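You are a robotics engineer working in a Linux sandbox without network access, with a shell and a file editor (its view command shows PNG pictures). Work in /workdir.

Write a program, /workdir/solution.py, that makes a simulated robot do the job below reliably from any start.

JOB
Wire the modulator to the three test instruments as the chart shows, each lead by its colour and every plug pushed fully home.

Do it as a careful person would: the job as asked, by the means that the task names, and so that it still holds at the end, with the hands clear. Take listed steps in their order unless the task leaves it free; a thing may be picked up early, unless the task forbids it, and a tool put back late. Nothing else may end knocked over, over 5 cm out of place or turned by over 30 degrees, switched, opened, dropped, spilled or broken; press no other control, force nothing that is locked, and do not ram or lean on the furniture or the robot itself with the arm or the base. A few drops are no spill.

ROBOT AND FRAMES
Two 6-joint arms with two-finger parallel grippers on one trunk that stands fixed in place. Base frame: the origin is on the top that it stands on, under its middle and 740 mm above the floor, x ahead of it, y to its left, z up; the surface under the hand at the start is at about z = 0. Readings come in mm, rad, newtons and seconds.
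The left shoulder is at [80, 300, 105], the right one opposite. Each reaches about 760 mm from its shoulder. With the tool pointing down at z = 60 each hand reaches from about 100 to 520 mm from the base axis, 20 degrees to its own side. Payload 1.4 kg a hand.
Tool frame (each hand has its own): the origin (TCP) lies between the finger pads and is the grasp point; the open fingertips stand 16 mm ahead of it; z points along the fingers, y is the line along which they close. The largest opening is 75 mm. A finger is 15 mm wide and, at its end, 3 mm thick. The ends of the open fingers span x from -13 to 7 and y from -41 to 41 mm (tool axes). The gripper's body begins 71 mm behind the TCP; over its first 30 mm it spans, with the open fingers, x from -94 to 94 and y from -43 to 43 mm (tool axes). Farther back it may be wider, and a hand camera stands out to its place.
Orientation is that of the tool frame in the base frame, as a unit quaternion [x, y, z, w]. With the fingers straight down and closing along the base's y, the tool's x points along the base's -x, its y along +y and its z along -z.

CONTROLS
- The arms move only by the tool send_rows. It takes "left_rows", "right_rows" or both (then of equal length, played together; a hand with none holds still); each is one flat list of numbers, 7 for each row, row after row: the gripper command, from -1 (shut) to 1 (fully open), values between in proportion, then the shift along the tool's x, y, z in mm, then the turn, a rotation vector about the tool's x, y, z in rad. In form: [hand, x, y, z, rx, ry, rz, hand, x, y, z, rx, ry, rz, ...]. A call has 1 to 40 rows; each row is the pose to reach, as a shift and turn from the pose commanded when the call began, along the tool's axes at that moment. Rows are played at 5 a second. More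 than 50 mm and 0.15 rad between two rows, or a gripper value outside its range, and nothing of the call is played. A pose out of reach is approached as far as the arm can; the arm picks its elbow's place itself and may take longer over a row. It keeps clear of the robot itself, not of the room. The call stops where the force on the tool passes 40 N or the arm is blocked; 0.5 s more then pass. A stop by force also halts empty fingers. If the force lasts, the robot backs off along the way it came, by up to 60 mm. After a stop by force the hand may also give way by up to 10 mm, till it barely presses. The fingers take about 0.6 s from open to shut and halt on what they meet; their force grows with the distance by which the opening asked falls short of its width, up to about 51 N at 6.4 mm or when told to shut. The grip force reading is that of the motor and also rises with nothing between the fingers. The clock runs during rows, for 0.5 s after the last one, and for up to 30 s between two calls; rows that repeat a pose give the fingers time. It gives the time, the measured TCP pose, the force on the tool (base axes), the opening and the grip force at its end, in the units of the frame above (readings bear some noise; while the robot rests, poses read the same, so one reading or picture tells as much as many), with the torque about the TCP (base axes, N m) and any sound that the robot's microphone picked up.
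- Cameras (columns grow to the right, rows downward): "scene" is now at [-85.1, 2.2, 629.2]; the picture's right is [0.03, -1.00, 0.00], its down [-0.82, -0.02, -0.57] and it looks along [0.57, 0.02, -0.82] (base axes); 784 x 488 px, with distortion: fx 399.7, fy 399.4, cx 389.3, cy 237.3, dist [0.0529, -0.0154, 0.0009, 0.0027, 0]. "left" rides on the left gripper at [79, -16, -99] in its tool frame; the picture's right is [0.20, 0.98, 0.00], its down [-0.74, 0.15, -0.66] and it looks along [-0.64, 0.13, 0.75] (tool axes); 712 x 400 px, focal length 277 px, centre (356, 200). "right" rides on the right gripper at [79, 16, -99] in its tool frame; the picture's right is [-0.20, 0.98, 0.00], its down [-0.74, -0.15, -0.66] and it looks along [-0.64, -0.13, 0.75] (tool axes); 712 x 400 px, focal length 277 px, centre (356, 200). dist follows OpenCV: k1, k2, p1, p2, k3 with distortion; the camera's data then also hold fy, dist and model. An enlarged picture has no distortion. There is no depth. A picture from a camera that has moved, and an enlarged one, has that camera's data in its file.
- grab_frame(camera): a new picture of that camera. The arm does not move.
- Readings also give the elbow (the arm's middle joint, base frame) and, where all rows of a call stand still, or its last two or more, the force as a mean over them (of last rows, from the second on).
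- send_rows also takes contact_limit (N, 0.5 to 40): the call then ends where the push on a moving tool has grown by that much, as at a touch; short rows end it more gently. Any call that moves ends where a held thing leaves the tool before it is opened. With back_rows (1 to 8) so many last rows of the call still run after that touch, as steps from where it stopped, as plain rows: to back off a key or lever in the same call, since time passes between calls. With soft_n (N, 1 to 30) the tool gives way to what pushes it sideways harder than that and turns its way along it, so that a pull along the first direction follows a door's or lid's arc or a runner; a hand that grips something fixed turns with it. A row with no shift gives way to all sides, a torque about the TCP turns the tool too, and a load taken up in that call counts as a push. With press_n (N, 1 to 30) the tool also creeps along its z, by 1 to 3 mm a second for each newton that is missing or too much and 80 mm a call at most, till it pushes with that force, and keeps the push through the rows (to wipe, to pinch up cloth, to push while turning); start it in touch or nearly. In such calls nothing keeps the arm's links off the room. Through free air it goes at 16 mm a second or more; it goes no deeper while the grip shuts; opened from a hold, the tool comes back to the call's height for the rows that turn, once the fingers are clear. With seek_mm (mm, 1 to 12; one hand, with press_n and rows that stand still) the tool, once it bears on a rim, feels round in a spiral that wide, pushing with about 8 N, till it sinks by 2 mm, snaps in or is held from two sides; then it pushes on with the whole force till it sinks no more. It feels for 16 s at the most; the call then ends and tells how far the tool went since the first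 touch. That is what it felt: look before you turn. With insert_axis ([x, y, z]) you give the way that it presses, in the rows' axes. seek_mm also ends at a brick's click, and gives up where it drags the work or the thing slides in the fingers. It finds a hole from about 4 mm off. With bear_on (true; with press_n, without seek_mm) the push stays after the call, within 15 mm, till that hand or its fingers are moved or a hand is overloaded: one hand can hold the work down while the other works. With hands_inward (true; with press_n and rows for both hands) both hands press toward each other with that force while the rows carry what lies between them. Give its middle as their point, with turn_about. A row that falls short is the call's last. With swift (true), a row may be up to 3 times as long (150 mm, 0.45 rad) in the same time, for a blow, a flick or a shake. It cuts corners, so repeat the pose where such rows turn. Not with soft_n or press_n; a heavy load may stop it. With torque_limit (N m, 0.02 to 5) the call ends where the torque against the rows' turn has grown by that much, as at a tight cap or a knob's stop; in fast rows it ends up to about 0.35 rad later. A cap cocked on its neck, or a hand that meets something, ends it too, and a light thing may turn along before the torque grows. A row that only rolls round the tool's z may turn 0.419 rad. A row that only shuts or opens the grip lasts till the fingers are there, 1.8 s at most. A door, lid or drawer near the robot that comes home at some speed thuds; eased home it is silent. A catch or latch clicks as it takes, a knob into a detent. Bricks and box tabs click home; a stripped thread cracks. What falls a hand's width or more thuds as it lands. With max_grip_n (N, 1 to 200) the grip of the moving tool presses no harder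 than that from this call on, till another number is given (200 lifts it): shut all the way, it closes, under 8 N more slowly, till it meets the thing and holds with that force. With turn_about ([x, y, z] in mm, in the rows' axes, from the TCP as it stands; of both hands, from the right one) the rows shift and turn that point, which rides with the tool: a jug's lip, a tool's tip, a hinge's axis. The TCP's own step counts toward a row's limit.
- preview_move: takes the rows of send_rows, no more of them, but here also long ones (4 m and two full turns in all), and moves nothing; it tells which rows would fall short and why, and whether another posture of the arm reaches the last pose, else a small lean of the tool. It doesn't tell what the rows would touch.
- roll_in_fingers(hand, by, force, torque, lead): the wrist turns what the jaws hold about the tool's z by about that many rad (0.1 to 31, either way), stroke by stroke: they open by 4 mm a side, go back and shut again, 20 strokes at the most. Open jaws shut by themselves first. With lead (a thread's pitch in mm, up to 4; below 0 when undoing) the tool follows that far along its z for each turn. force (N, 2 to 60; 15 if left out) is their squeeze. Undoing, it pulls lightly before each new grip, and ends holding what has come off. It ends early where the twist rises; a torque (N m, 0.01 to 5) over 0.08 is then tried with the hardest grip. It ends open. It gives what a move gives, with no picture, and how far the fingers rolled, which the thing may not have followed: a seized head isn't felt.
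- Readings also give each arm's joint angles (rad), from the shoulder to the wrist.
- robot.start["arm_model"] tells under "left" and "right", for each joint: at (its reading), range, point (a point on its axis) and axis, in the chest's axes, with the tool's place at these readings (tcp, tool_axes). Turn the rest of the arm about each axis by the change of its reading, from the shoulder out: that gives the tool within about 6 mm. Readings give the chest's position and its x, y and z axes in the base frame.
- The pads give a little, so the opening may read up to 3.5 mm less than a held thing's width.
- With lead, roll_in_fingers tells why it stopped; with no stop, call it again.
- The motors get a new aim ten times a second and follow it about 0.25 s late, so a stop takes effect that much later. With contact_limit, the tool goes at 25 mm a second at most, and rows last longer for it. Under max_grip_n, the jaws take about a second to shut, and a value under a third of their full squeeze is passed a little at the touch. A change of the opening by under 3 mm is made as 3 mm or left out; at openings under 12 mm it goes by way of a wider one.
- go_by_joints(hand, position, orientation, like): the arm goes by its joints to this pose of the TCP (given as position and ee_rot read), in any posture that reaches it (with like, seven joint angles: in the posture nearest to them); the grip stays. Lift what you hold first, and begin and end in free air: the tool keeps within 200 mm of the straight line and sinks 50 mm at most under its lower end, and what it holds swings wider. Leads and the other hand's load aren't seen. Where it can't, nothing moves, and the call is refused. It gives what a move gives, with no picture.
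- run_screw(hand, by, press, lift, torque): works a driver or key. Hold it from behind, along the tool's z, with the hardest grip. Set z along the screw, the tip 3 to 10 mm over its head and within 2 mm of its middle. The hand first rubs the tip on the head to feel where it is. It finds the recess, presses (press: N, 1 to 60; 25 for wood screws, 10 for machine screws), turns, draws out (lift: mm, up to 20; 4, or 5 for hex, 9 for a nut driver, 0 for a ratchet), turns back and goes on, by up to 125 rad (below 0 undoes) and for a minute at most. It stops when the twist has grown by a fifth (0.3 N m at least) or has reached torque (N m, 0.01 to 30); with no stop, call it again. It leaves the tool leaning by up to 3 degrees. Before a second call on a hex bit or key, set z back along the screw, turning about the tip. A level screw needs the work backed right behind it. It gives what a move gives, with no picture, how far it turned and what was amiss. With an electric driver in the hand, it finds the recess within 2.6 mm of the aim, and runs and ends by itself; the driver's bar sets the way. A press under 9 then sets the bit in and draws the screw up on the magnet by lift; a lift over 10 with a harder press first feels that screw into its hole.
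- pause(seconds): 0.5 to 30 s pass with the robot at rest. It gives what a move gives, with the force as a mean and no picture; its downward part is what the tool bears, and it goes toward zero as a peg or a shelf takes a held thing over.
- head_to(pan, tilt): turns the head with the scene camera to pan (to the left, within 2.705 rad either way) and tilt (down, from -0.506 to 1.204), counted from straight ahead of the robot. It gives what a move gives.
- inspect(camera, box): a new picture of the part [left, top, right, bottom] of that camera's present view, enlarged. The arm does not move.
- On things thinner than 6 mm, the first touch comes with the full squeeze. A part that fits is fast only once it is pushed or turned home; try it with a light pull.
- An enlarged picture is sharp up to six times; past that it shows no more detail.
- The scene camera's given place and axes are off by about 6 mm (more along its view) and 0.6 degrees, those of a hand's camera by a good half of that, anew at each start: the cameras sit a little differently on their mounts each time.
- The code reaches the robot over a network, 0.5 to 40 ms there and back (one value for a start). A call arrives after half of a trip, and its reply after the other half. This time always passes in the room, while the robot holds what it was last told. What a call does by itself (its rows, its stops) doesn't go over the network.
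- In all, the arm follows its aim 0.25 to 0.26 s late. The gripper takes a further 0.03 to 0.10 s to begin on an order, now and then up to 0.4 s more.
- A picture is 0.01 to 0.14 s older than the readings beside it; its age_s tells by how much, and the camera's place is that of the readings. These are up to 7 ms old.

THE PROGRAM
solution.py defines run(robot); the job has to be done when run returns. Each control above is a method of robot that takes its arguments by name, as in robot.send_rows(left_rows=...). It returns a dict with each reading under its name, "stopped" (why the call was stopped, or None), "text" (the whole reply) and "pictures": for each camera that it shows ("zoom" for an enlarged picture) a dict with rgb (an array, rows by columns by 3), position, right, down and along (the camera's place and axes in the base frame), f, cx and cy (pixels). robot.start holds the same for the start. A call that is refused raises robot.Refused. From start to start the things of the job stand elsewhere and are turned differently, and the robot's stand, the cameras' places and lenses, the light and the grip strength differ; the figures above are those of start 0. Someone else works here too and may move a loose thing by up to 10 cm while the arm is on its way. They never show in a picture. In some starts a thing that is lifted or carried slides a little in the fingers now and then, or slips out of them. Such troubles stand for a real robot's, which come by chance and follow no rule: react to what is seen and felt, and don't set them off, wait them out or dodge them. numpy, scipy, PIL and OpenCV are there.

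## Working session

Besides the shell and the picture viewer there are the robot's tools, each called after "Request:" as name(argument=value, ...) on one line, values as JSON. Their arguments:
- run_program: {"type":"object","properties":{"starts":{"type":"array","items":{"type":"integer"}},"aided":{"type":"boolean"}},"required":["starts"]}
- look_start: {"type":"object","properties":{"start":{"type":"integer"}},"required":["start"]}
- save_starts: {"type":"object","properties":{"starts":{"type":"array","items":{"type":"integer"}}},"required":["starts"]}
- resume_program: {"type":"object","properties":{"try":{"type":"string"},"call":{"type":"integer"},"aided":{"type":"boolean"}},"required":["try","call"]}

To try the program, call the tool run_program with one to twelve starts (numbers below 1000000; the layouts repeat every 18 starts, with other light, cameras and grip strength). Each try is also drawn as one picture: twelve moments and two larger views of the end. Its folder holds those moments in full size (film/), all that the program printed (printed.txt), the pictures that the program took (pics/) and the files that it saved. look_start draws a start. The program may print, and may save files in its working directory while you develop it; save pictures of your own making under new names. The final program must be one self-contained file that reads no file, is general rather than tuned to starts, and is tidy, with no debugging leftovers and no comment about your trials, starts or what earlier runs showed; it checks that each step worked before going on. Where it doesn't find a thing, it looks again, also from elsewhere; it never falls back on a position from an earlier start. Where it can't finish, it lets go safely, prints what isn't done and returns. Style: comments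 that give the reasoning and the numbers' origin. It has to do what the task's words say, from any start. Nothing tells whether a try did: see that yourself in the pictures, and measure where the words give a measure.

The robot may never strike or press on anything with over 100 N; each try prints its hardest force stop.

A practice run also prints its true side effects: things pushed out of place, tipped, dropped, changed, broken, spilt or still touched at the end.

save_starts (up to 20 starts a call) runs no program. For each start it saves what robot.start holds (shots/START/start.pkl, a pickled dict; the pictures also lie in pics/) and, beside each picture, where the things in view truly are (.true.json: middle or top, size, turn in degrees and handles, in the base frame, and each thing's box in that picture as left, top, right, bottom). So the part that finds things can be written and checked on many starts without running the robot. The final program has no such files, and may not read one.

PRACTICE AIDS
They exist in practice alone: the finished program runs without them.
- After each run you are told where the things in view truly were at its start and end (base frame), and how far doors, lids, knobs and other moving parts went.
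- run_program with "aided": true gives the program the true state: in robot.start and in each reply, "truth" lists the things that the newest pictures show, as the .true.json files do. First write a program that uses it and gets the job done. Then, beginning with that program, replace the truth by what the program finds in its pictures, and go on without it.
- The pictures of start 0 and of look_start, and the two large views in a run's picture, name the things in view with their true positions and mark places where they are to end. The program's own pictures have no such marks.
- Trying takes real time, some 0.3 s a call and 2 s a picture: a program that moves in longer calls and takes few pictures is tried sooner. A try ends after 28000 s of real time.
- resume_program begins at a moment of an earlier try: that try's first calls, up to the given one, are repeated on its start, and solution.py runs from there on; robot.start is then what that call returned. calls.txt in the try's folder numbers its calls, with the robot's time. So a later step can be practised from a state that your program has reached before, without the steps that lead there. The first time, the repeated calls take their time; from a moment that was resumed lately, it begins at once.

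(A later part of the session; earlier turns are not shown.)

```bash
cd /workdir; sed -n 262,400p src/f_job.py; cat src/z_run.py src/x_dev.py src/x_devtools.py
```

```text
        room = survey.at(survey.room, on_mat(places[:, None] + ways[:, None] * (-16, 0, 19), BODY_HALF)).min(1)
        costs = (np.abs(places - place) / 130 + 1.5 * np.abs(np.angle(ways * chord / (way * chords + 1e-9)))
                 + np.maximum(0, abs(chord) - np.abs(chords)) / 100 + np.maximum(0, 28 - room) / 5)
        allowed = (np.abs(places - place) > 35) & (x + self.row[0, 3] > 150)
        if fixed:
            allowed &= np.abs(chords) < max(CORD_LENGTH - 50, abs(chord))
        # The cord may still turn the plug when it is let go; where it has done so before, more is allowed for.
        used = np.array([self.flat(move.spot @ MIDDLE)[0] for move in self.made if move.spot is not None and move.plug.colour == plug.colour])
        turns = np.array([0, -0.3, 0.3]) * (2 if any(np.abs(used - place) < 25) else 1)
        costs += 0.5 * (np.abs(places[:, None] - used) < 30).sum(1)
        for i in np.flatnonzero(allowed)[np.argsort(costs[allowed])][:1500]:
            spot = self.lying(places[i], ways[i])
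            grasps = [about_middle(spot, angles=(0, 0, turned)) @ GRASP for turned in turns]
            if any(all(self.ease(hand, G) > 2 * MIN_SLACK for G in grasps) and self.comes_down(hand, *grasps)
                   for hand in self.hands if any(hand in self.serves[k] for k in sockets)):
                yield spot

    def holds(self, survey, plug, by_cord=False):
        """The hands and grasps that could take a plug or a piece of cord just to move it, the best first."""
        sure, doubtful = [], []
        for grasp, hand in product(CORD_GRASPS if by_cord else SHIFTING_GRASPS, self.hands):
            G = plug.pose @ grasp
            ease = self.ease(hand, G)
            if ease > MIN_SLACK / 2 and self.comes_down(hand, G):
                again = sum(move.hand is hand and gap(move.grasp, grasp)[1] < 0.1 for move in self.failed(plug, by_cord))
                crowding = survey.crowding(plug.colour, plug.pose, apply(grasp, (0, 0, FINGER_END))[0])
                merit = min(ease, 0.3) + min(self.clearance(G), 12) / 40 - 0.2 * again - crowding
                (doubtful if again or ease < MIN_SLACK else sure).append((round(merit, 1), hand, grasp))
        return [hold[1:] for hold in sorted(sure or doubtful, key=lambda hold: -hold[0])]

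    def transfer(self, survey, plug, spots, by_cord=False):
        """The move to the first of these spots that one of the holds allows, or None."""
        holds = self.holds(survey, plug, by_cord)
        for spot in islice(spots, 25 if holds else 0):
            for hand, grasp in holds:
                if self.ease(hand, spot @ grasp) > MIN_SLACK:
                    # The wrist must not take the long way round, which would wind the cord on the fingers.
                    route = hand.route(plug.pose @ grasp, spot @ grasp, 0)
                    swing = np.ptp(np.unwrap([heading(T @ inv(grasp)) for T in route]))
                    if swing < 3.3 and self.comes_down(hand, spot @ grasp):
                        return Move(plug, hand, grasp, spot=spot, by_cord=by_cord)
        return None

    def border(self, colour):
        """The row's y beyond which the loops of leads that are yet to be plugged in to the left will lie."""
        left = [max(sockets) for other, sockets in self.wiring.items() if self.open_sockets(other) and max(sockets) < min(self.wiring[colour])]
        return SOCKET_Y[max(left)] - 60 if left else np.inf

    def remoteness(self, colour, places):
        """How far these places lie outside the part of the mat from which a plug is easily taken to its socket."""
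        trunk, *arms = (self.flat(pose(p))[0] for p in [np.zeros(3)] + [hand.chain.points[0] for hand in self.hands])
        right = np.clip(SOCKET_Y[max(self.wiring[colour])] - 310, -430, -230)
        beyond = [places.real + 90, places.imag - 230, right - places.imag, 0.3 * (trunk.real + 210 - places.real)]
        return np.maximum(0, beyond + [160 - np.abs(places - trunk)] + [210 - np.abs(places - arm) for arm in arms]).sum(0)

    def pinned(self, survey, end):
        """How much of this cord has to come out from under other leads before its plug is carried off, or 0."""
        colour, _, _, cord, unseen = end
        goal, length = complex(-110, SOCKET_Y[self.open_sockets(colour)].mean()), 0
        for other, along in survey.lying_over(colour, cord).items():
            # Carried back over that lead, the plug hooks it. That may pull it out, unless there is cord to spare.
            hooks = survey.at(survey.shares[other], on_mat(np.linspace(cord[0], goal, 300), BODY_HALF)).max() > 0.5
            place, fixed = cord[max(0, int(along[0] / STEP))], -45 + 1j * SOCKET_Y[[k for k in self.wiring[other] if k in self.plugged]]
            # A lead with a loose end would only be dragged along; it matters just where it lies on the plug itself.
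            on_plug = unseen + along[0] < (20 if len(fixed) == 2 else -10)
            if on_plug or hooks and any(np.abs(goal - fixed) > np.abs(place - fixed) + unseen + along[0] - 40):
                length = max(length, along[-1], STEP)
        return length

    def handles(self, survey, end, pinned):
        """Where a lead can be taken to draw its plug out: index along the cord, the piece, and whether that is cord."""
        colour, _, partner, cord, unseen = end
        if partner:
            yield len(cord) + 5, partner, False
        # From a socket the cord hangs in the air for some 130 mm.
        last = (CORD_LENGTH - unseen - 130) / STEP if len(self.open_sockets(colour)) == 1 else np.inf
        for i in range(int(pinned / STEP) + (7 if pinned else 2), int(min(len(cord) - 2, last)), 3):
            piece = Plug(colour, self.lying(cord[i], cord[i - 2] - cord[i + 2]), 1.0)
            if survey.crowding(colour, piece.pose, -BODY_LENGTH / 2) < 0.03:
                yield i, piece, True

    def pull(self, survey, end):
        """A move that draws a plug into the open, by its cord or by the lead's other plug; or None."""
        colour, _, partner, cord, unseen = end
        if len(cord) < 5 or self.draws_made(colour) >= 10:
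            return None
        pinned, (other, fixed) = self.pinned(survey, end), self.other_end(colour, partner)
        start = cord[0] + (cord[0] - cord[2]) / (2 * STEP) * (unseen + 26)      # the plug's middle
        goals = grid(range(-290, -60, 20), range(-460, 361, 20)) @ (1, 1j)
        goals = goals[(goals.real + self.row[0, 3] > 180) & (survey.at(survey.open, on_mat(goals, BODY_HALF)) > 25)]
        # Other leads' plugs stand out in this, and their cords count half.
        clutter, choices = blur(survey.others(colour), 7), []
        for i, piece, by_cord in self.handles(survey, end, pinned):
            place, way = self.flat(piece.pose @ MIDDLE)
            # Links of 50 mm stand for the cord's stiffness.
            chains = towed(np.r_[place, cord[:max(0, i - 5):10][::-1], start], goals)
            ends, links, travel = chains[:, -1], np.exp(1j * np.angle(chains[:, 1] - goals)), np.abs(goals - place)
            ways = links if by_cord else 0.3 - links      # a plug is turned a little towards the fronts
            # Some 200 mm of cord is lifted and laid down again. What is behind the fingers is pushed ahead or folded up.
            behind = by_cord * (CORD_LENGTH - unseen - STEP * i + 26)
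            lifted = np.linspace(goals - links * min(behind, 100), chains[:, :5][:, -1], 60)
            costs = (self.remoteness(colour, ends) + 1.5 * np.maximum(0, ends.imag - self.border(colour))
                     + np.maximum(0, (pinned + 70 if pinned else 30) - np.abs(ends - start))
                     + 60 * survey.at(clutter, on_mat(ends, BODY_HALF)) + 80 * survey.at(clutter, on_mat(lifted, BODY_HALF)).max(0)
                     + 3 * np.maximum(0, 30 - survey.at(survey.open, on_mat(lifted[0], BODY_HALF)))
                     + 0.15 * travel + 15 * np.abs(np.angle(ways / way)) + 0.3 * np.minimum(travel, behind)
                     + 20 * by_cord + 40 * len(self.failed(piece, by_cord)))
            if fixed:
                costs[np.abs(goals - self.flat(other @ pose((-45, 0, 0)))[0]) > CORD_LENGTH - unseen - STEP * i - 20] = np.inf
            order = [k for k in np.argsort(costs)[:25] if costs[k] < np.inf and abs(ends[k] - start) > 25]
            if order:
                choices.append((costs[order[0]], piece, [self.lying(goals[k], ways[k]) for k in order], by_cord))
        moves = (self.transfer(survey, *choice[1:]) for choice in sorted(choices, key=lambda choice: choice[0]))
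        return next((move._replace(draws=True) for move in moves if move), None)

    def ranked_ends(self, survey):
        """The loose ends, each with how soon it is due.

        The leads lie side by side across the mat, and a finished one hangs over them in a loop that reaches 215 mm
        from the fronts. So those for the right are first towed out of the way, and the sockets are then filled from
        left to right: no plug has to be fetched from under a loop, or carried back over one.
        """
        plugs, ends, ranks = self.loose_plugs(survey), [], []
        for colour in COLOURS:
            sockets = self.open_sockets(colour)
            pair = ([plug for plug in plugs if plug.colour == colour] + [None, None])[:2]
            for plug, partner in (pair, pair[::-1])[:len(sockets)]:
                ends.append(self.loose_end(survey, colour, plug, partner))
                ranks.append(-6.0 * (self.border(colour) < np.inf) - 3.0 * (len(sockets) == 1) + SOCKET_Y[sockets[0]] / 300)
                if plug and len(sockets) == 2:
                    # Plugs near the fronts go first, before a cord from a socket comes to lie on them,
                    # and so does the end that leaves less slack, which would bulge out over other leads.
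                    ranks[-1] += self.flat(plug.pose)[0].real / 200 - max(0, self.slack(ends[-1])) / 150
        for i, (end, rank) in enumerate(zip(ends, list(ranks))):
            for other, along in survey.lying_over(end.colour, end.cord).items():
                # A loose lead on this one would be hooked, so it goes first; close to the plug, it takes this one's turn.
                upper = [(abs(self.flat(above.plug.pose)[0] - end.cord[0]), k) for k, above in enumerate(ends)
                         if above.colour == other and above.plug and any(np.abs(above.cord - end.cord[0]) < 60)]
                close = bool(upper) and len(self.open_sockets(other)) == 2 and end.unseen + along[0] < 50


def run(robot):
    job = Job(robot)
    try:
        job.work()
    except (Setback, robot.Refused) as trouble:
        print(f"Stopping: {trouble}")
        job.let_go()
    job.report()

def wrap(owner,name,after=None,before=None):
    get=(lambda:owner[name]) if isinstance(owner,dict) else (lambda:getattr(owner,name))
    f=get()
    def g(*a,**k):
        if before: before(*a,**k)
        r=f(*a,**k)
        if after: after(r,*a,**k)
        return r
    if isinstance(owner,dict): owner[name]=g
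    else: setattr(owner,name,g)
import time
D={}
def keep(tag,view,**kw):
    LOG.append(dict(tag=tag,png=cv2.imencode('.png',view.rgb.astype(np.uint8))[1],f=view.f,centre=view.centre,T=view.T,dist=view.dist,n=D['robot'].n,**kw))
def tell(h,tag=''):
    extra=[l[:90] for l in h.readings['text'].split('\n') if not l.startswith(('left_','right_','chest','head','t:','left joints','right joints','stops so'))]
    I=D.get('ins')
    print('    ',tag,show(inv(I.S)@h.tool()@I.tip) if I else show(h.tool()),'F',h.reading('contact_force'),'#',D['robot'].n,*extra)
def a_fit(r,view,guesses,prior,sigma,reach,outline_at=None):
    keep('held' if outline_at else 'find',view,C=r[0][0],fits=r,prior=prior,share=r[0][1],name=D.get('colour'),mount=D['hand'].mount)
    print('  ','held' if outline_at else 'find',show(inv(prior)@r[0][0]),round(r[0][1],2),'#',D['robot'].n)
wrap(globals(),'fit_plug',a_fit)
wrap(globals(),'fit_mount',lambda r,v,m,w:(print('mount',r[0][:3,3],round(r[1],2)),keep('mount',v,mount=m)))
wrap(globals(),'read_chart',lambda r,v,row:(print('chart',r,show(row)),keep('chart',v,row=row)))
def b_make(s,move):
    D.update(hand=move.hand,colour=move.plug.colour,ins=None)
    print('== move'+'CORD'*move.by_cord+'TOW'*(move.draws and not move.by_cord),move.plug.colour,round(move.plug.clarity,2),move.hand.name,show(move.plug.pose@MIDDLE),'->',move.socket if move.spot is None else show(move.spot@MIDDLE)+' grasp '+show(move.grasp),'#',D['robot'].n,'t',s.readings['t'])
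    if len(s.failures)>=D['cap']: raise Setback('dev cap')
wrap(Job,'make',before=b_make)
wrap(Job,'pick',lambda r,s,move:print('   picked',show(inv(move.plug.pose@MIDDLE)@r@MIDDLE),move.hand.reading('grip_width'),move.hand.reading('contact_force')))
wrap(Job,'measure_held',lambda r,s,hand:print('   measured',*((show(GRASP@r),True) if r is not None else ('NONE',))))
wrap(Insertion,'drive_home',lambda r,s:(tell(s.hand,f'INSERTED {r}'),D.update(ins=None)))
wrap(Insertion,'__init__',lambda r,s,*a:D.update(ins=s))
wrap(Job,'sight',lambda r,s,hand:tell(hand,'sight' if r else 'SIGHT FAILED'))
wrap(Job,'prepare',lambda r,s:print('serves',{k:''.join(h.name[0] for h in v) for k,v in s.serves.items()},[np.r_[np.degrees(h.offsets[:6]),h.offsets[6:]] for h in s.hands],'t',s.readings['t']))
wrap(Insertion,'push',lambda r,s,*a:tell(s.hand,f'pushed {r}'))
wrap(Insertion,'comes_away',lambda r,s:tell(s.hand,f'comes away {r}'))
wrap(Hand,'wind_up',before=lambda h,*a:tell(h,'push') if D.get('ins') else None)
wrap(Hand,'touch_down',lambda r,h,T:tell(h,'touched'))
wrap(Hand,'grip',before=lambda h,o,*a:tell(h,'open') if o>0 else None)
def a_survey(r,s,row,views,spheres):
    for v in views: keep('tile',v,row=row,spheres=spheres,group=D['robot'].n,plugged=dict(D['job'].plugged),q=[h.joints() for h in D['job'].hands])
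wrap(Survey,'__init__',a_survey)
wrap(Job,'loose_plugs',lambda r,s,sv:print('loose',*[f"{p.colour[0]}{(p.pose@MIDDLE)[:2,3].round()}/{np.degrees(heading(p.pose)):.0f}/{p.clarity:.2f}" for p in r],'#',D['robot'].n))
wrap(Job,'best_move',lambda r,s,sv:print('  cpu',round(time.process_time()-D['t0'],1),'#',D['robot'].n),lambda s,sv:D.update(t0=time.process_time()))
def a_seat(r,view,row,k):
    D.setdefault('seats',[]).append(f"{k}:{r if r is None else round(r,1)}")
    if r is None or abs(r)>.8 or len(D['job'].plugged)==8: keep('seat',view,row=row,k=k,stage=str(D['job'].readings['t']),out=r)
wrap(globals(),'standing_out',a_seat)
wrap(Job,'check_seats',lambda r,s:print('seats',*D.pop('seats',[])))
def run(robot):
    import sys;out=sys.stdout;sys.stdout=open('out.txt','w',1)
    robot=D['robot']=Proxy(robot);job=D['job']=Job(robot);D['cap']=8
    try:
        try: job.work()
        except (Setback,robot.Refused) as e: print('Stopping',e);job.let_go()
        job.report()
    except Exception:
        import traceback;open('crash.txt','w').write(traceback.format_exc());print('CRASH')
    finally: print('END plugged',job.plugged,'t',job.readings['t']);dump();sys.stdout=out;print(len(job.plugged),len(job.failures))


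import pickle
np.set_printoptions(suppress=True, precision=1, linewidth=200)
LOG = []
def things(r):
    t = r.get('truth', [])
    return t if isinstance(t, list) else t['things']
def keep(tag, view, **kw):
    LOG.append(dict(tag=tag, rgb=view.rgb.astype(np.uint8), f=view.f, centre=view.centre, T=view.T, dist=view.dist, **kw))
def dump():
    pickle.dump(LOG, open('log.pkl', 'wb'))
def show(T):
    return f"{T[:3,3]} {np.degrees(Rotation.from_matrix(T[:3,:3]).as_euler('xyz'))}"
class Proxy:
    def __init__(s, robot):
        s.r = robot; s.start = robot.start; s.Refused = robot.Refused; s.n = 0; s.f = open('replies.txt', 'w'); s.last = robot.start
    def __getattr__(s, name):
        def call(**kw):
            s.n += 1
            r = getattr(s.r, name)(**kw)
            short = {k: ((len(v) // 7, np.round(v[-7:], 2).tolist()) if k.endswith('_rows') and isinstance(v, list) else v) for k, v in kw.items()}
            side = 'right' if 'left_rows' in kw else 'left' if 'right_rows' in kw else 'xxxx'
            lines = [l for l in r['text'].split('\n') if not l.startswith(('chest', 'head', side, 'left joints', 'right joints')) and 'elbow:' not in l]
            s.f.write(f"#{s.n} {name} {short} :: {' | '.join(lines)}\n"); s.f.flush(); s.last = r
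            return r
        return call
```

```bash
cd /workdir; cat src/d_arm.py src/e_insert.py
```

```text
# ---------------------------------------------------------------- the arms

JOINTS = [0, 1, 3, 4, 5, 6]     # the readings list seven joints, of which the third never moves
JOINT_STIFFNESS = np.array([260, 220, 220, 15.6, 13.6, 10])     # N m/rad, from pressing on a fixed thing
FULL_OPENING = 75.0
TRAVEL_HEIGHT = 130.0           # of the TCP: the tallest case, the fingertips ahead of it and a margin


class Setback(Exception):
    """A step did not work; the hand withdraws and the job is planned afresh."""


class Chain:
    """An arm's kinematics, from the robot's own description."""

    def __init__(self, model, chest):
        self.at = np.array(model["at"])[JOINTS]
        self.low, self.high = np.array(model["range"])[JOINTS].T
        self.points = apply(chest, np.array(model["point"])[JOINTS])
        self.axes = unit(np.array(model["axis"])[JOINTS]) @ chest[:3, :3].T
        self.tool = chest @ pose(model["tcp"], Rotation.from_matrix(np.array(model["tool_axes"]).T).as_matrix())

    def forward(self, q):
        """The tool's pose, and each joint's place and axis."""
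        R, t, points, axes = np.eye(3), np.zeros(3), [], []
        for axis, point, angle in zip(self.axes, self.points, q - self.at):
            points.append(R @ point + t)
            axes.append(R @ axis)
            r = turn(axis * angle)
            R, t = R @ r, t + R @ (point - r @ point)
        return pose(t, R) @ self.tool, np.array(points), np.array(axes)

    def solve(self, T, q=None):
        """Joint angles for a pose, or None where it is out of reach."""
        q = self.at if q is None else q
        for _ in range(40):
            now, points, axes = self.forward(q)
            error = np.r_[(T[:3, 3] - now[:3, 3]) / 200, cv2.Rodrigues(T[:3, :3] @ now[:3, :3].T)[0].ravel()]
            if np.abs(error).max() < 1e-3:
                return q
            J = np.r_[np.cross(axes, now[:3, 3] - points).T / 200, axes.T]
            step = J.T @ np.linalg.solve(J @ J.T + 1e-3 * np.eye(6), error)
            q = np.clip(q + step / max(1, np.abs(step).max() / 0.3), self.low, self.high)
        return None

    def slack(self, q):
        """How far the joints are from their stops."""
        return -1.0 if q is None else min((q - self.low).min(), (self.high - q).min())

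    def wound_up(self, q, force, point):
        """The angles to command so that the soft joints stay at q and press with this force at this point."""
        _, points, axes = self.forward(q)
        return q + np.cross(axes, point - points) @ force / 1000 / JOINT_STIFFNESS


def hand_points(opening):
    """Points on the fingers (measured from pictures), the gripper's body (as given) and the wrist; tool frame."""
    plate = [(x, z) for z in np.arange(FINGER_END, -55, -8)
             for x in np.linspace(FINGER_REAR, np.interp(z, (-50, -31, 16), (-94, -53, -7)), 6)]
    fingers = [(x, side * (opening / 2 + finger_thickness(z)), z) for x, z in plate for side in (1, -1)]
    return np.r_[fingers, grid(np.linspace(-94, 94, 9), (-43, 0, 43), (-71, -101)), grid((-90, 5), (-50, 50), (-170, -280))]


class Hand:
    """One arm with its camera. Poses given to it and told by it are true ones, unless called read."""

    def __init__(self, robot, name, readings):
        self.robot, self.name, self.readings = robot, name, readings
        self.side = 1 if name == "left" else -1
        self.other = None
        start = robot.start
        chest = pose(start["chest position"], Rotation.from_matrix(np.array(start["chest axes"]).T).as_matrix())
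        self.chain = Chain(start["arm_model"][name], chest)
        self.lens = View(start["pictures"][name])
        self.mount = inv(self.read()) @ self.lens.T
        self.command = self.read()
        self.opening = FULL_OPENING
        self.limits = {}                    # for send_rows
        self.snaps = 0
        self.sightings = []
        self.offsets = np.zeros(9)          # six joints' zero errors and a shift of the whole arm
        self.rest = np.zeros(3), np.eye(4)  # where it was last sighted, and what the offsets left unexplained there

    # ------------------------------------------------------------ where it is

    def reading(self, key):
        return np.array(self.readings[f"{self.name}_{key}"], float)

    def read(self):
        return pose(self.reading("position"), Rotation.from_quat(self.reading("ee_rot")).as_matrix())

    def joints(self):
        return self.reading("joint angles")[JOINTS]

    def error(self, q):
        """The true tool pose in the frame of the read one, at these read angles."""
        read = self.chain.forward(q)[0]
        true = shifted(self.chain.forward(q + self.offsets[:6])[0], self.offsets[6:])
        place, rest = self.rest
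        return inv(read) @ true @ between(np.eye(4), rest, np.exp(-np.sum((read[:3, 3] - place) ** 2) / 150 ** 2))

    def tool(self):
        return self.read() @ self.error(self.joints())

    def as_read(self, T):
        """What the readings will say when the tool is truly at T."""
        q = self.chain.solve(T)
        return T @ inv(self.error(self.joints() if q is None else q - self.offsets[:6]))

    def slack(self, *poses):
        """How far the joints keep from their stops at these poses; -1 if one is out of reach."""
        q, least = None, np.inf
        for T in poses:
            q = self.chain.solve(shifted(T, -self.offsets[6:]), q)
            if q is None:
                return -1.0
            least = min(least, self.chain.slack(q - self.offsets[:6]))
        return least

    def sighted(self, true):
        """Learn from a true pose that the camera found: joint errors for everywhere, the rest for near here."""
        q, here = self.joints(), self.chain.forward(self.joints())[0][:3, 3]
        self.rest = here, np.eye(4)
        if all(np.linalg.norm(here - place) > 30 for place, _, _ in self.sightings[-1:]):
            now, (_, points, axes) = self.tool(), self.chain.forward(q + self.offsets[:6])
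            # Least squares, with sightings good to 2 mm and 0.01 rad and errors of some 0.02 rad and 8 mm.
            A = np.block([[np.cross(axes, now[:3, 3] - points).T / 2, np.eye(3) / 2], [axes.T / 0.01, np.zeros((3, 3))]])
            miss = np.r_[(true[:3, 3] - now[:3, 3]) / 2, rotvec(true[:3, :3] @ now[:3, :3].T) / 0.01]
            self.sightings.append((here, A.T @ A, A.T @ (miss + A @ self.offsets)))
            _, normal, right = (sum(part) for part in zip(*self.sightings))
            self.offsets = np.linalg.solve(normal + np.diag([0.02 ** -2] * 6 + [8 ** -2] * 3), right)
        self.rest = here, inv(self.tool()) @ true

    def spheres(self, camera):
        """Middles and radii of balls that cover the arm, with or without its camera."""
        T, points = self.tool(), hand_points(self.opening)[:162:3]
        base, shoulder, elbow, wrist = self.chain.forward(self.joints() + self.offsets[:6])[1][:4] + self.offsets[6:]
        line = [base * (1, 1, 0), shoulder, elbow, wrist, apply(T, (-40, 0, -100))]
        return ([(p, 52) for a, b in zip(line, line[1:]) for p in np.linspace(a, b, 6)]
                + [(p, 10 if z > -20 else 22) for p, z in zip(apply(T, points), points[:, 2])]
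                + [(p, 36) for p in apply(T, np.linspace((0, 0, -110), self.mount[:3, 3] + (10, 0, -10), 4))] * camera)

    # ------------------------------------------------------------ moving

    def rows(self, poses):
        steps = [inv(self.command) @ T for T in poses]
        grip = 2 * self.opening / FULL_OPENING - 1
        return {f"{self.name}_rows": [float(v) for D in steps for v in (grip, *D[:3, 3], *rotvec(D[:3, :3]))]}

    def send(self, poses):
        """Play read poses as rows."""
        for first in range(0, len(poses), 40):
            part = poses[first:first + 40]
            try:
                reply = self.robot.send_rows(**self.rows(part), **self.limits)
            except self.robot.Refused as refusal:
                raise Setback(f"move refused: {refusal}")
            self.readings.update(reply)
            self.snaps += "snap" in reply["text"]
            self.command = part[-1]
            # A row that falls short ends the call too, but is told in the text alone.
            if reply["stopped"] or "out of reach" in reply["text"]:
                # The robot then commands the measured pose, after a stop that of both hands.
                self.readings.update(self.robot.pause(seconds=0.5))
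                for hand in (self, self.other) if reply["stopped"] else (self,):
                    hand.command = hand.read()
                raise Setback(reply["stopped"] or "out of reach")

    def follow(self, poses, step=30.0):
        """Go through read poses in straight lines, easing in and out."""
        poses = [self.command] + list(poses)
        lengths = [max(d / step, a / min(0.004 * step, 0.13), 1e-6) for d, a in map(gap, poses, poses[1:])]
        marks = np.r_[0, np.cumsum(lengths)]
        count = int(np.ceil(marks[-1] + min(1.5, marks[-1] / 2)))
        speed = np.minimum(1, (0.5 + np.minimum(np.arange(count), np.arange(count)[::-1])) / 1.5)
        rows = []
        for s in np.cumsum(speed) / speed.sum() * marks[-1]:
            k = min(np.searchsorted(marks, s, "right"), len(lengths)) - 1
            rows.append(between(poses[k], poses[k + 1], (s - marks[k]) / lengths[k]))
        self.send(rows + [poses[-1]])

    def go(self, *poses, step=30.0):
        self.follow([self.as_read(T) for T in poses], step)

    def route(self, start, goal, height=TRAVEL_HEIGHT):
        """Up to this height, across, and down. Across goes by the joints, so that it stays in reach."""
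        ends = []
        for T in (start, goal):
            raised = (shifted(T, (0, 0, up)) for up in np.linspace(max(0, height - T[2, 3]), 0, 5))
            ends.append(next((q for q in map(self.chain.solve, raised) if q is not None), self.joints()))
        across = [self.chain.forward(q)[0] for q in np.linspace(*ends, 13)]
        floors = np.linspace(min(across[0][2, 3], height), min(across[-1][2, 3], height), 13)
        return [shifted(T, (0, 0, max(0, floor - T[2, 3]))) for T, floor in zip(across, floors)] + [goal]

    def travel(self, goal, height=TRAVEL_HEIGHT, step=40.0):
        goal = self.as_read(goal)
        self.follow(self.route(self.command, goal, height), step)
        # Sag explains 22 mm. A hooked cord holds the soft arm back by more than that with hardly any force.
        distance, angle = gap(self.read(), goal)
        if distance > 25 or angle > 0.12:
            raise Setback("the arm does not get to its place")

    def swing_to(self, goal):
        """Go by the joints to a pose high up. This does not build on the command reckoned so far, and so renews it."""
        self.follow([shifted(self.command, (0, 0, max(0, TRAVEL_HEIGHT - self.tool()[2, 3])))])
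        goal = self.as_read(goal)
        like = np.insert(self.chain.solve(goal), 2, 0)
        self.readings.update(self.robot.go_by_joints(hand=self.name, position=goal[:3, 3].tolist(), like=like.tolist(),
                                                     orientation=Rotation.from_matrix(goal[:3, :3]).as_quat().tolist()))
        self.command = self.read() if self.readings["stopped"] else goal

    def reaches(self, *poses):
        """Whether the arm can travel to the first pose and go on to the others without meeting the robot."""
        poses = [self.as_read(T) for T in poses]
        try:
            reply = self.robot.preview_move(**self.rows(self.route(self.command, poses[0]) + poses[1:]))
        except self.robot.Refused:
            return False
        return "short" not in reply["text"]

    def nudge(self, T, gain=1.0, extra=np.eye(4)):
        """Add what is missing to the command, so that sag and friction are made up for."""
        now = self.tool()
        self.follow([self.command @ inv(now) @ between(now, T, gain) @ extra], step=15)

    def touch_down(self, T):
        """Lower the fingers over T until they rest on the mat: the soft arm then no longer follows."""
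        behind, force = 0.0, self.reading("contact_force")[2]
        for _ in range(8):
            z = self.tool()[2, 3]
            self.nudge(pose((*T[:2, 3], z - 3), T[:3, :3]))
            behind = max(0.0, behind + 2.5 - (z - self.tool()[2, 3]))
            push = self.reading("contact_force")[2] - force
            if behind > 3.5 or push > 12:
                # Shutting fingers add up to 20 N, so the push is eased first; it grows by about 4 N a millimetre.
                self.follow([shifted(self.command, (0, 0, max(0, push - 10) / 4))])
                return

    def wind_up(self, force, point):
        """The change of command that presses with this much more force at a point."""
        q = self.joints()
        return inv(self.chain.forward(q)[0]) @ self.chain.forward(self.chain.wound_up(q, force, point))[0]

    def grip(self, opening):
        self.opening = opening
        try:
            self.send([self.command] * 4)
        except Setback:
            # A stop halts the fingers too, and takes the strain off them.
            self.send([self.command] * 4)

    def look(self, at=None, radius=30.0):
        """A picture; with at, one enlarged to this radius round that point."""
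        camera = self.tool() @ self.mount
        if at is None:
            picture = self.robot.grab_frame(camera=self.name)["pictures"][self.name]
        else:
            Q = apply(inv(camera), at)
            half = radius * self.lens.f[0] / max(Q[2], 30)
            box = self.lens.box_round(self.lens.pixels(Q) + [[-half], [half]])
            picture = self.robot.inspect(camera=self.name, box=box)["pictures"]["zoom"]
        view = View(picture)
        view.T = camera
        return view


# ---------------------------------------------------------------- one plug into one socket

MAX_PUSH = 31.0     # N: the firmest plugs need 30, and one more step stays under the robot's stop at 40
FORCE_STEP = 4.0


class Insertion:
    """One try. S is the socket's pose, held the plug's in the tool frame, and sight finds the tool's true pose."""

    def __init__(self, hand, S, held, pin, sight):
        self.hand, self.S, self.pin, self.sight = hand, S, pin, sight
        self.tip = held @ pose((pin, 0, 0))
        self.sag = inv(hand.tool()) @ hand.command

    def place(self):
        """The pin's tip in the socket's frame."""
        return (inv(self.S) @ self.hand.tool() @ self.tip)[:3, 3]

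    def aim(self, depth, y=0.0, z=0.0):
        return self.S @ pose((depth, y, z)) @ inv(self.tip)

    def steer(self, depth, gain):
        self.hand.nudge(self.aim(depth), gain)
        self.sight(self.hand)
        return self.place()

    def enter(self):
        """Bring the pin to the hole and on until it bears, steering by the camera."""
        self.sight(self.hand)
        for depth in (-9, -6, -5, -5, -5):
            now = self.steer(depth, 0.85)
            if depth > -7 and np.hypot(*now[1:]) < 0.8:
                break
        self.sag = inv(self.hand.tool()) @ self.hand.command
        # The arm is so soft that a command 5 mm beyond a touch presses with only 2 or 3 N.
        behind, retreats = 0.0, 0
        for _ in range(22):
            # The joints slip in jerks. The hole's mouth centres a pin to 0.5 mm; one that bears farther out is on the rim.
            if now[0] < 2 and retreats < 5 and np.hypot(*now[1:]) > (0.9 if behind > 2 else 1.8):
                now, behind, retreats = self.steer(min(now[0], -3) - behind, 0.85), 0.0, retreats + 1
            elif behind > 4.5:
                break
            else:
                before, now = now, self.steer(now[0] + 4, 0.75)
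                behind = max(0.0, behind + 3 - (now[0] - before[0]))

    def push(self, force=MAX_PUSH):
        """Push straight, harder step by step; returns whether the plug snapped home."""
        hand, along = self.hand, self.S[:3, 0]
        snaps, line = hand.snaps, self.place()
        before = line[0]
        for _ in range(14):
            now = self.place()
            # A pin beside the hole skids over the front; one that has gone on is held by the hole.
            skids = np.hypot(*(now - line)[1:]) > (4.5 if now[0] - line[0] < 4 else 9)
            if hand.snaps > snaps or skids or -hand.reading("contact_force") @ along > force:
                break
            try:
                hand.nudge(self.aim(2 * now[0] - before, *line[1:]), 0.7, hand.wind_up(FORCE_STEP * along, self.S[:3, 3]))
            except Setback:
                break
            before = now[0]
        return hand.snaps > snaps

    def relax(self, depth):
        """Take the strain out of the arm, which would otherwise jump when the fingers open."""
        self.hand.follow([self.aim(depth) @ self.sag], step=12)

    def comes_away(self):
        """Try the plug with a light pull."""
        start = self.place()[0]
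        for _ in range(3):
            self.hand.nudge(self.aim(start - 4), 0.7, self.hand.wind_up(-0.75 * FORCE_STEP * self.S[:3, 0], self.S[:3, 3]))
            if self.place()[0] < start - 6:
                return True
        return False

    def drive_home(self):
        """Whether the plug is home. If it is not, the pin is clear of the front again."""
        for _ in range(3):
            if self.push():
                break
            depth = np.clip(self.place()[0] - 4, 0, self.pin)   # the hand gives by about 4 mm under the push
            self.relax(depth)
            if self.comes_away():
                self.relax(-18)
                return False
            # No snap, yet the socket holds it: it is pushed again, and what three full pushes don't move is home.
            self.relax(depth)
        self.relax(self.pin)
        return True
```

```bash
cd /workdir; cat runs/033_start120/out.txt; tail -n 8 runs/033_start120/replies.txt | cut -c1-900; ls runs | tail -15
```

```text
chart {'yellow': (0, 3), 'white': (1, 2), 'red': (4, 7), 'black': (5, 8)} [355.1 -84.7   0. ] [ 0.   0.  -0.4]
mount [  83.7  -15.7 -104.3] 0.57
     sight [259.6  86.1  77.3] [178.4  33.7 176.9] F [-0.3  2.1 -1.5] # 10
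     sight [254.8 -21.1  79.2] [179.2  34.8 162.2] F [-1.6  3.3 -1.2] # 13
Stopping out of reach
     open [ 254.7 -126.7   81.3] [-179.2   34.6 -158.7] F [-0.1  5.5 -1.7] # 16
     open [ 288.1 -360.   368.6] [-179.8   62.7  164.3] F [0.  0.3 0.3] # 18
Not done: no yellow plug in socket [1, 4], counted from the left.
Not done: no white plug in socket [2, 3], counted from the left.
Not done: no red plug in socket [5, 8], counted from the left.
Not done: no black plug in socket [6, 9], counted from the left.
END plugged {} t 29.3
#13 grab_frame {'camera': 'left'} :: taken
#14 preview_move {'left_rows': (14, [1.0, -22.91, -100.44, 17.33, -0.39, -0.01, -0.58])} :: every row is in reach
#15 send_rows {'left_rows': (9, [1.0, -22.91, -100.44, 17.33, -0.39, -0.01, -0.58])} :: t: 20.6 | left_position: [251.1, -126.3, 85.9] | left_ee_rot: [-0.19, 0.937, 0.04, 0.29] | left_contact_force: [-0.6, 4.7, -1.1] | left_moment: [0.01, 0.03, 0.03] | left_grip_width: 75.0 | left_grasp_force: 0.0 | left_joint angles: [1.271, 0.838, 0.0, 0.812, 1.518, 2.164, 1.681] | left hand out of reach, approached as far as the arm can: row 8 (row 8: joint 4 at its end (1 is at the shoulder); short by 3.0 mm and 0.017 rad)
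#16 pause {'seconds': 0.5} :: t: 21.7 | left_position: [251.0, -126.3, 85.9] | left_ee_rot: [-0.19, 0.937, 0.04, 0.29] | left_contact_force: [-0.1, 5.5, -1.7] | left_mean force: [-0.53, 5.29, -0.71] | left_moment: [-0.03, 0.04, 0.01] | left_grip_width: 75.0 | left_grasp_force: 0.1 | left_joint angles: [1.271, 0.838, 0.0, 0.812, 1.518, 2.164, 1.681] | right_position: [288.0, -360.1, 368.6] | right_ee_rot: [0.118, 0.846, -0.073, 0.515] | right_contact_force: [0.6, -0.1, 0.1] | right_mean force: [0.02, -0.09, 0.87] | right_moment: [0.0, 0.05, 0.06] | right_grip_width: 75.0 | right_grasp_force: 0.1 | right_joint angles: [-0.229, -0.571, 0.0, 1.524, 1.094, 1.618, 0.021]
#17 send_rows {'left_rows': (4, [1.0, 0.0, 0.0, 0.0, 0.0, 0.0, 0.0])} :: t: 23.0 | left_position: [251.0, -126.4, 85.9] | left_ee_rot: [-0.19, 0.937, 0.04, 0.29] | left_contact_force: [-0.1, 3.7, -1.7] | left_mean force: [-0.76, 4.93, -1.13] | left_moment: [0.0, 0.06, 0.0] | left_grip_width: 75.0 | left_grasp_force: 0.0 | left_joint angles: [1.271, 0.838, 0.0, 0.812, 1.518, 2.164, 1.681]
#18 send_rows {'left_rows': (17, [1.0, -346.65, 427.88, -131.28, 0.07, -0.51, 0.08])} :: t: 27.0 | left_position: [276.6, 361.5, 372.9] | left_ee_rot: [-0.134, 0.84, 0.07, 0.521] | left_contact_force: [-0.3, -0.5, 0.9] | left_moment: [0.0, -0.02, 0.01] | left_grip_width: 75.0 | left_grasp_force: 0.1 | left_joint angles: [-0.269, -0.599, 0.0, 1.517, 1.115, 1.59, 0.033]
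#19 send_rows {'right_rows': (4, [1.0, 0.0, 0.0, 0.0, 0.0, 0.0, 0.0])} :: t: 28.4 | right_position: [288.1, -360.0, 368.6] | right_ee_rot: [0.118, 0.846, -0.073, 0.515] | right_contact_force: [1.2, -0.9, 0.5] | right_mean force: [0.01, -0.35, 0.31] | right_moment: [0.01, 0.03, 0.01] | right_grip_width: 75.0 | right_grasp_force: 0.0 | right_joint angles: [-0.229, -0.571, 0.0, 1.524, 1.094, 1.618, 0.021]
#20 send_rows {'right_rows': (2, [1.0, 0.0, 0.0, 0.0, 0.0, 0.0, 0.0])} :: t: 29.3 | right_position: [288.1, -360.0, 368.6] | right_ee_rot: [0.118, 0.846, -0.073, 0.515] | right_contact_force: [0.5, -0.4, 0.4] | right_mean force: [-0.16, -0.48, 0.48] | right_moment: [0.01, 0.04, -0.04] | right_grip_width: 75.0 | right_grasp_force: 0.0 | right_joint angles: [-0.229, -0.571, 0.0, 1.524, 1.094, 1.618, 0.021]
032_start24
032_start29
032_start30
033_start100
033_start105
033_start110
033_start111
033_start112
033_start117
033_start120
033_start121
033_start124
033_start135
033_start137
033_start30
```

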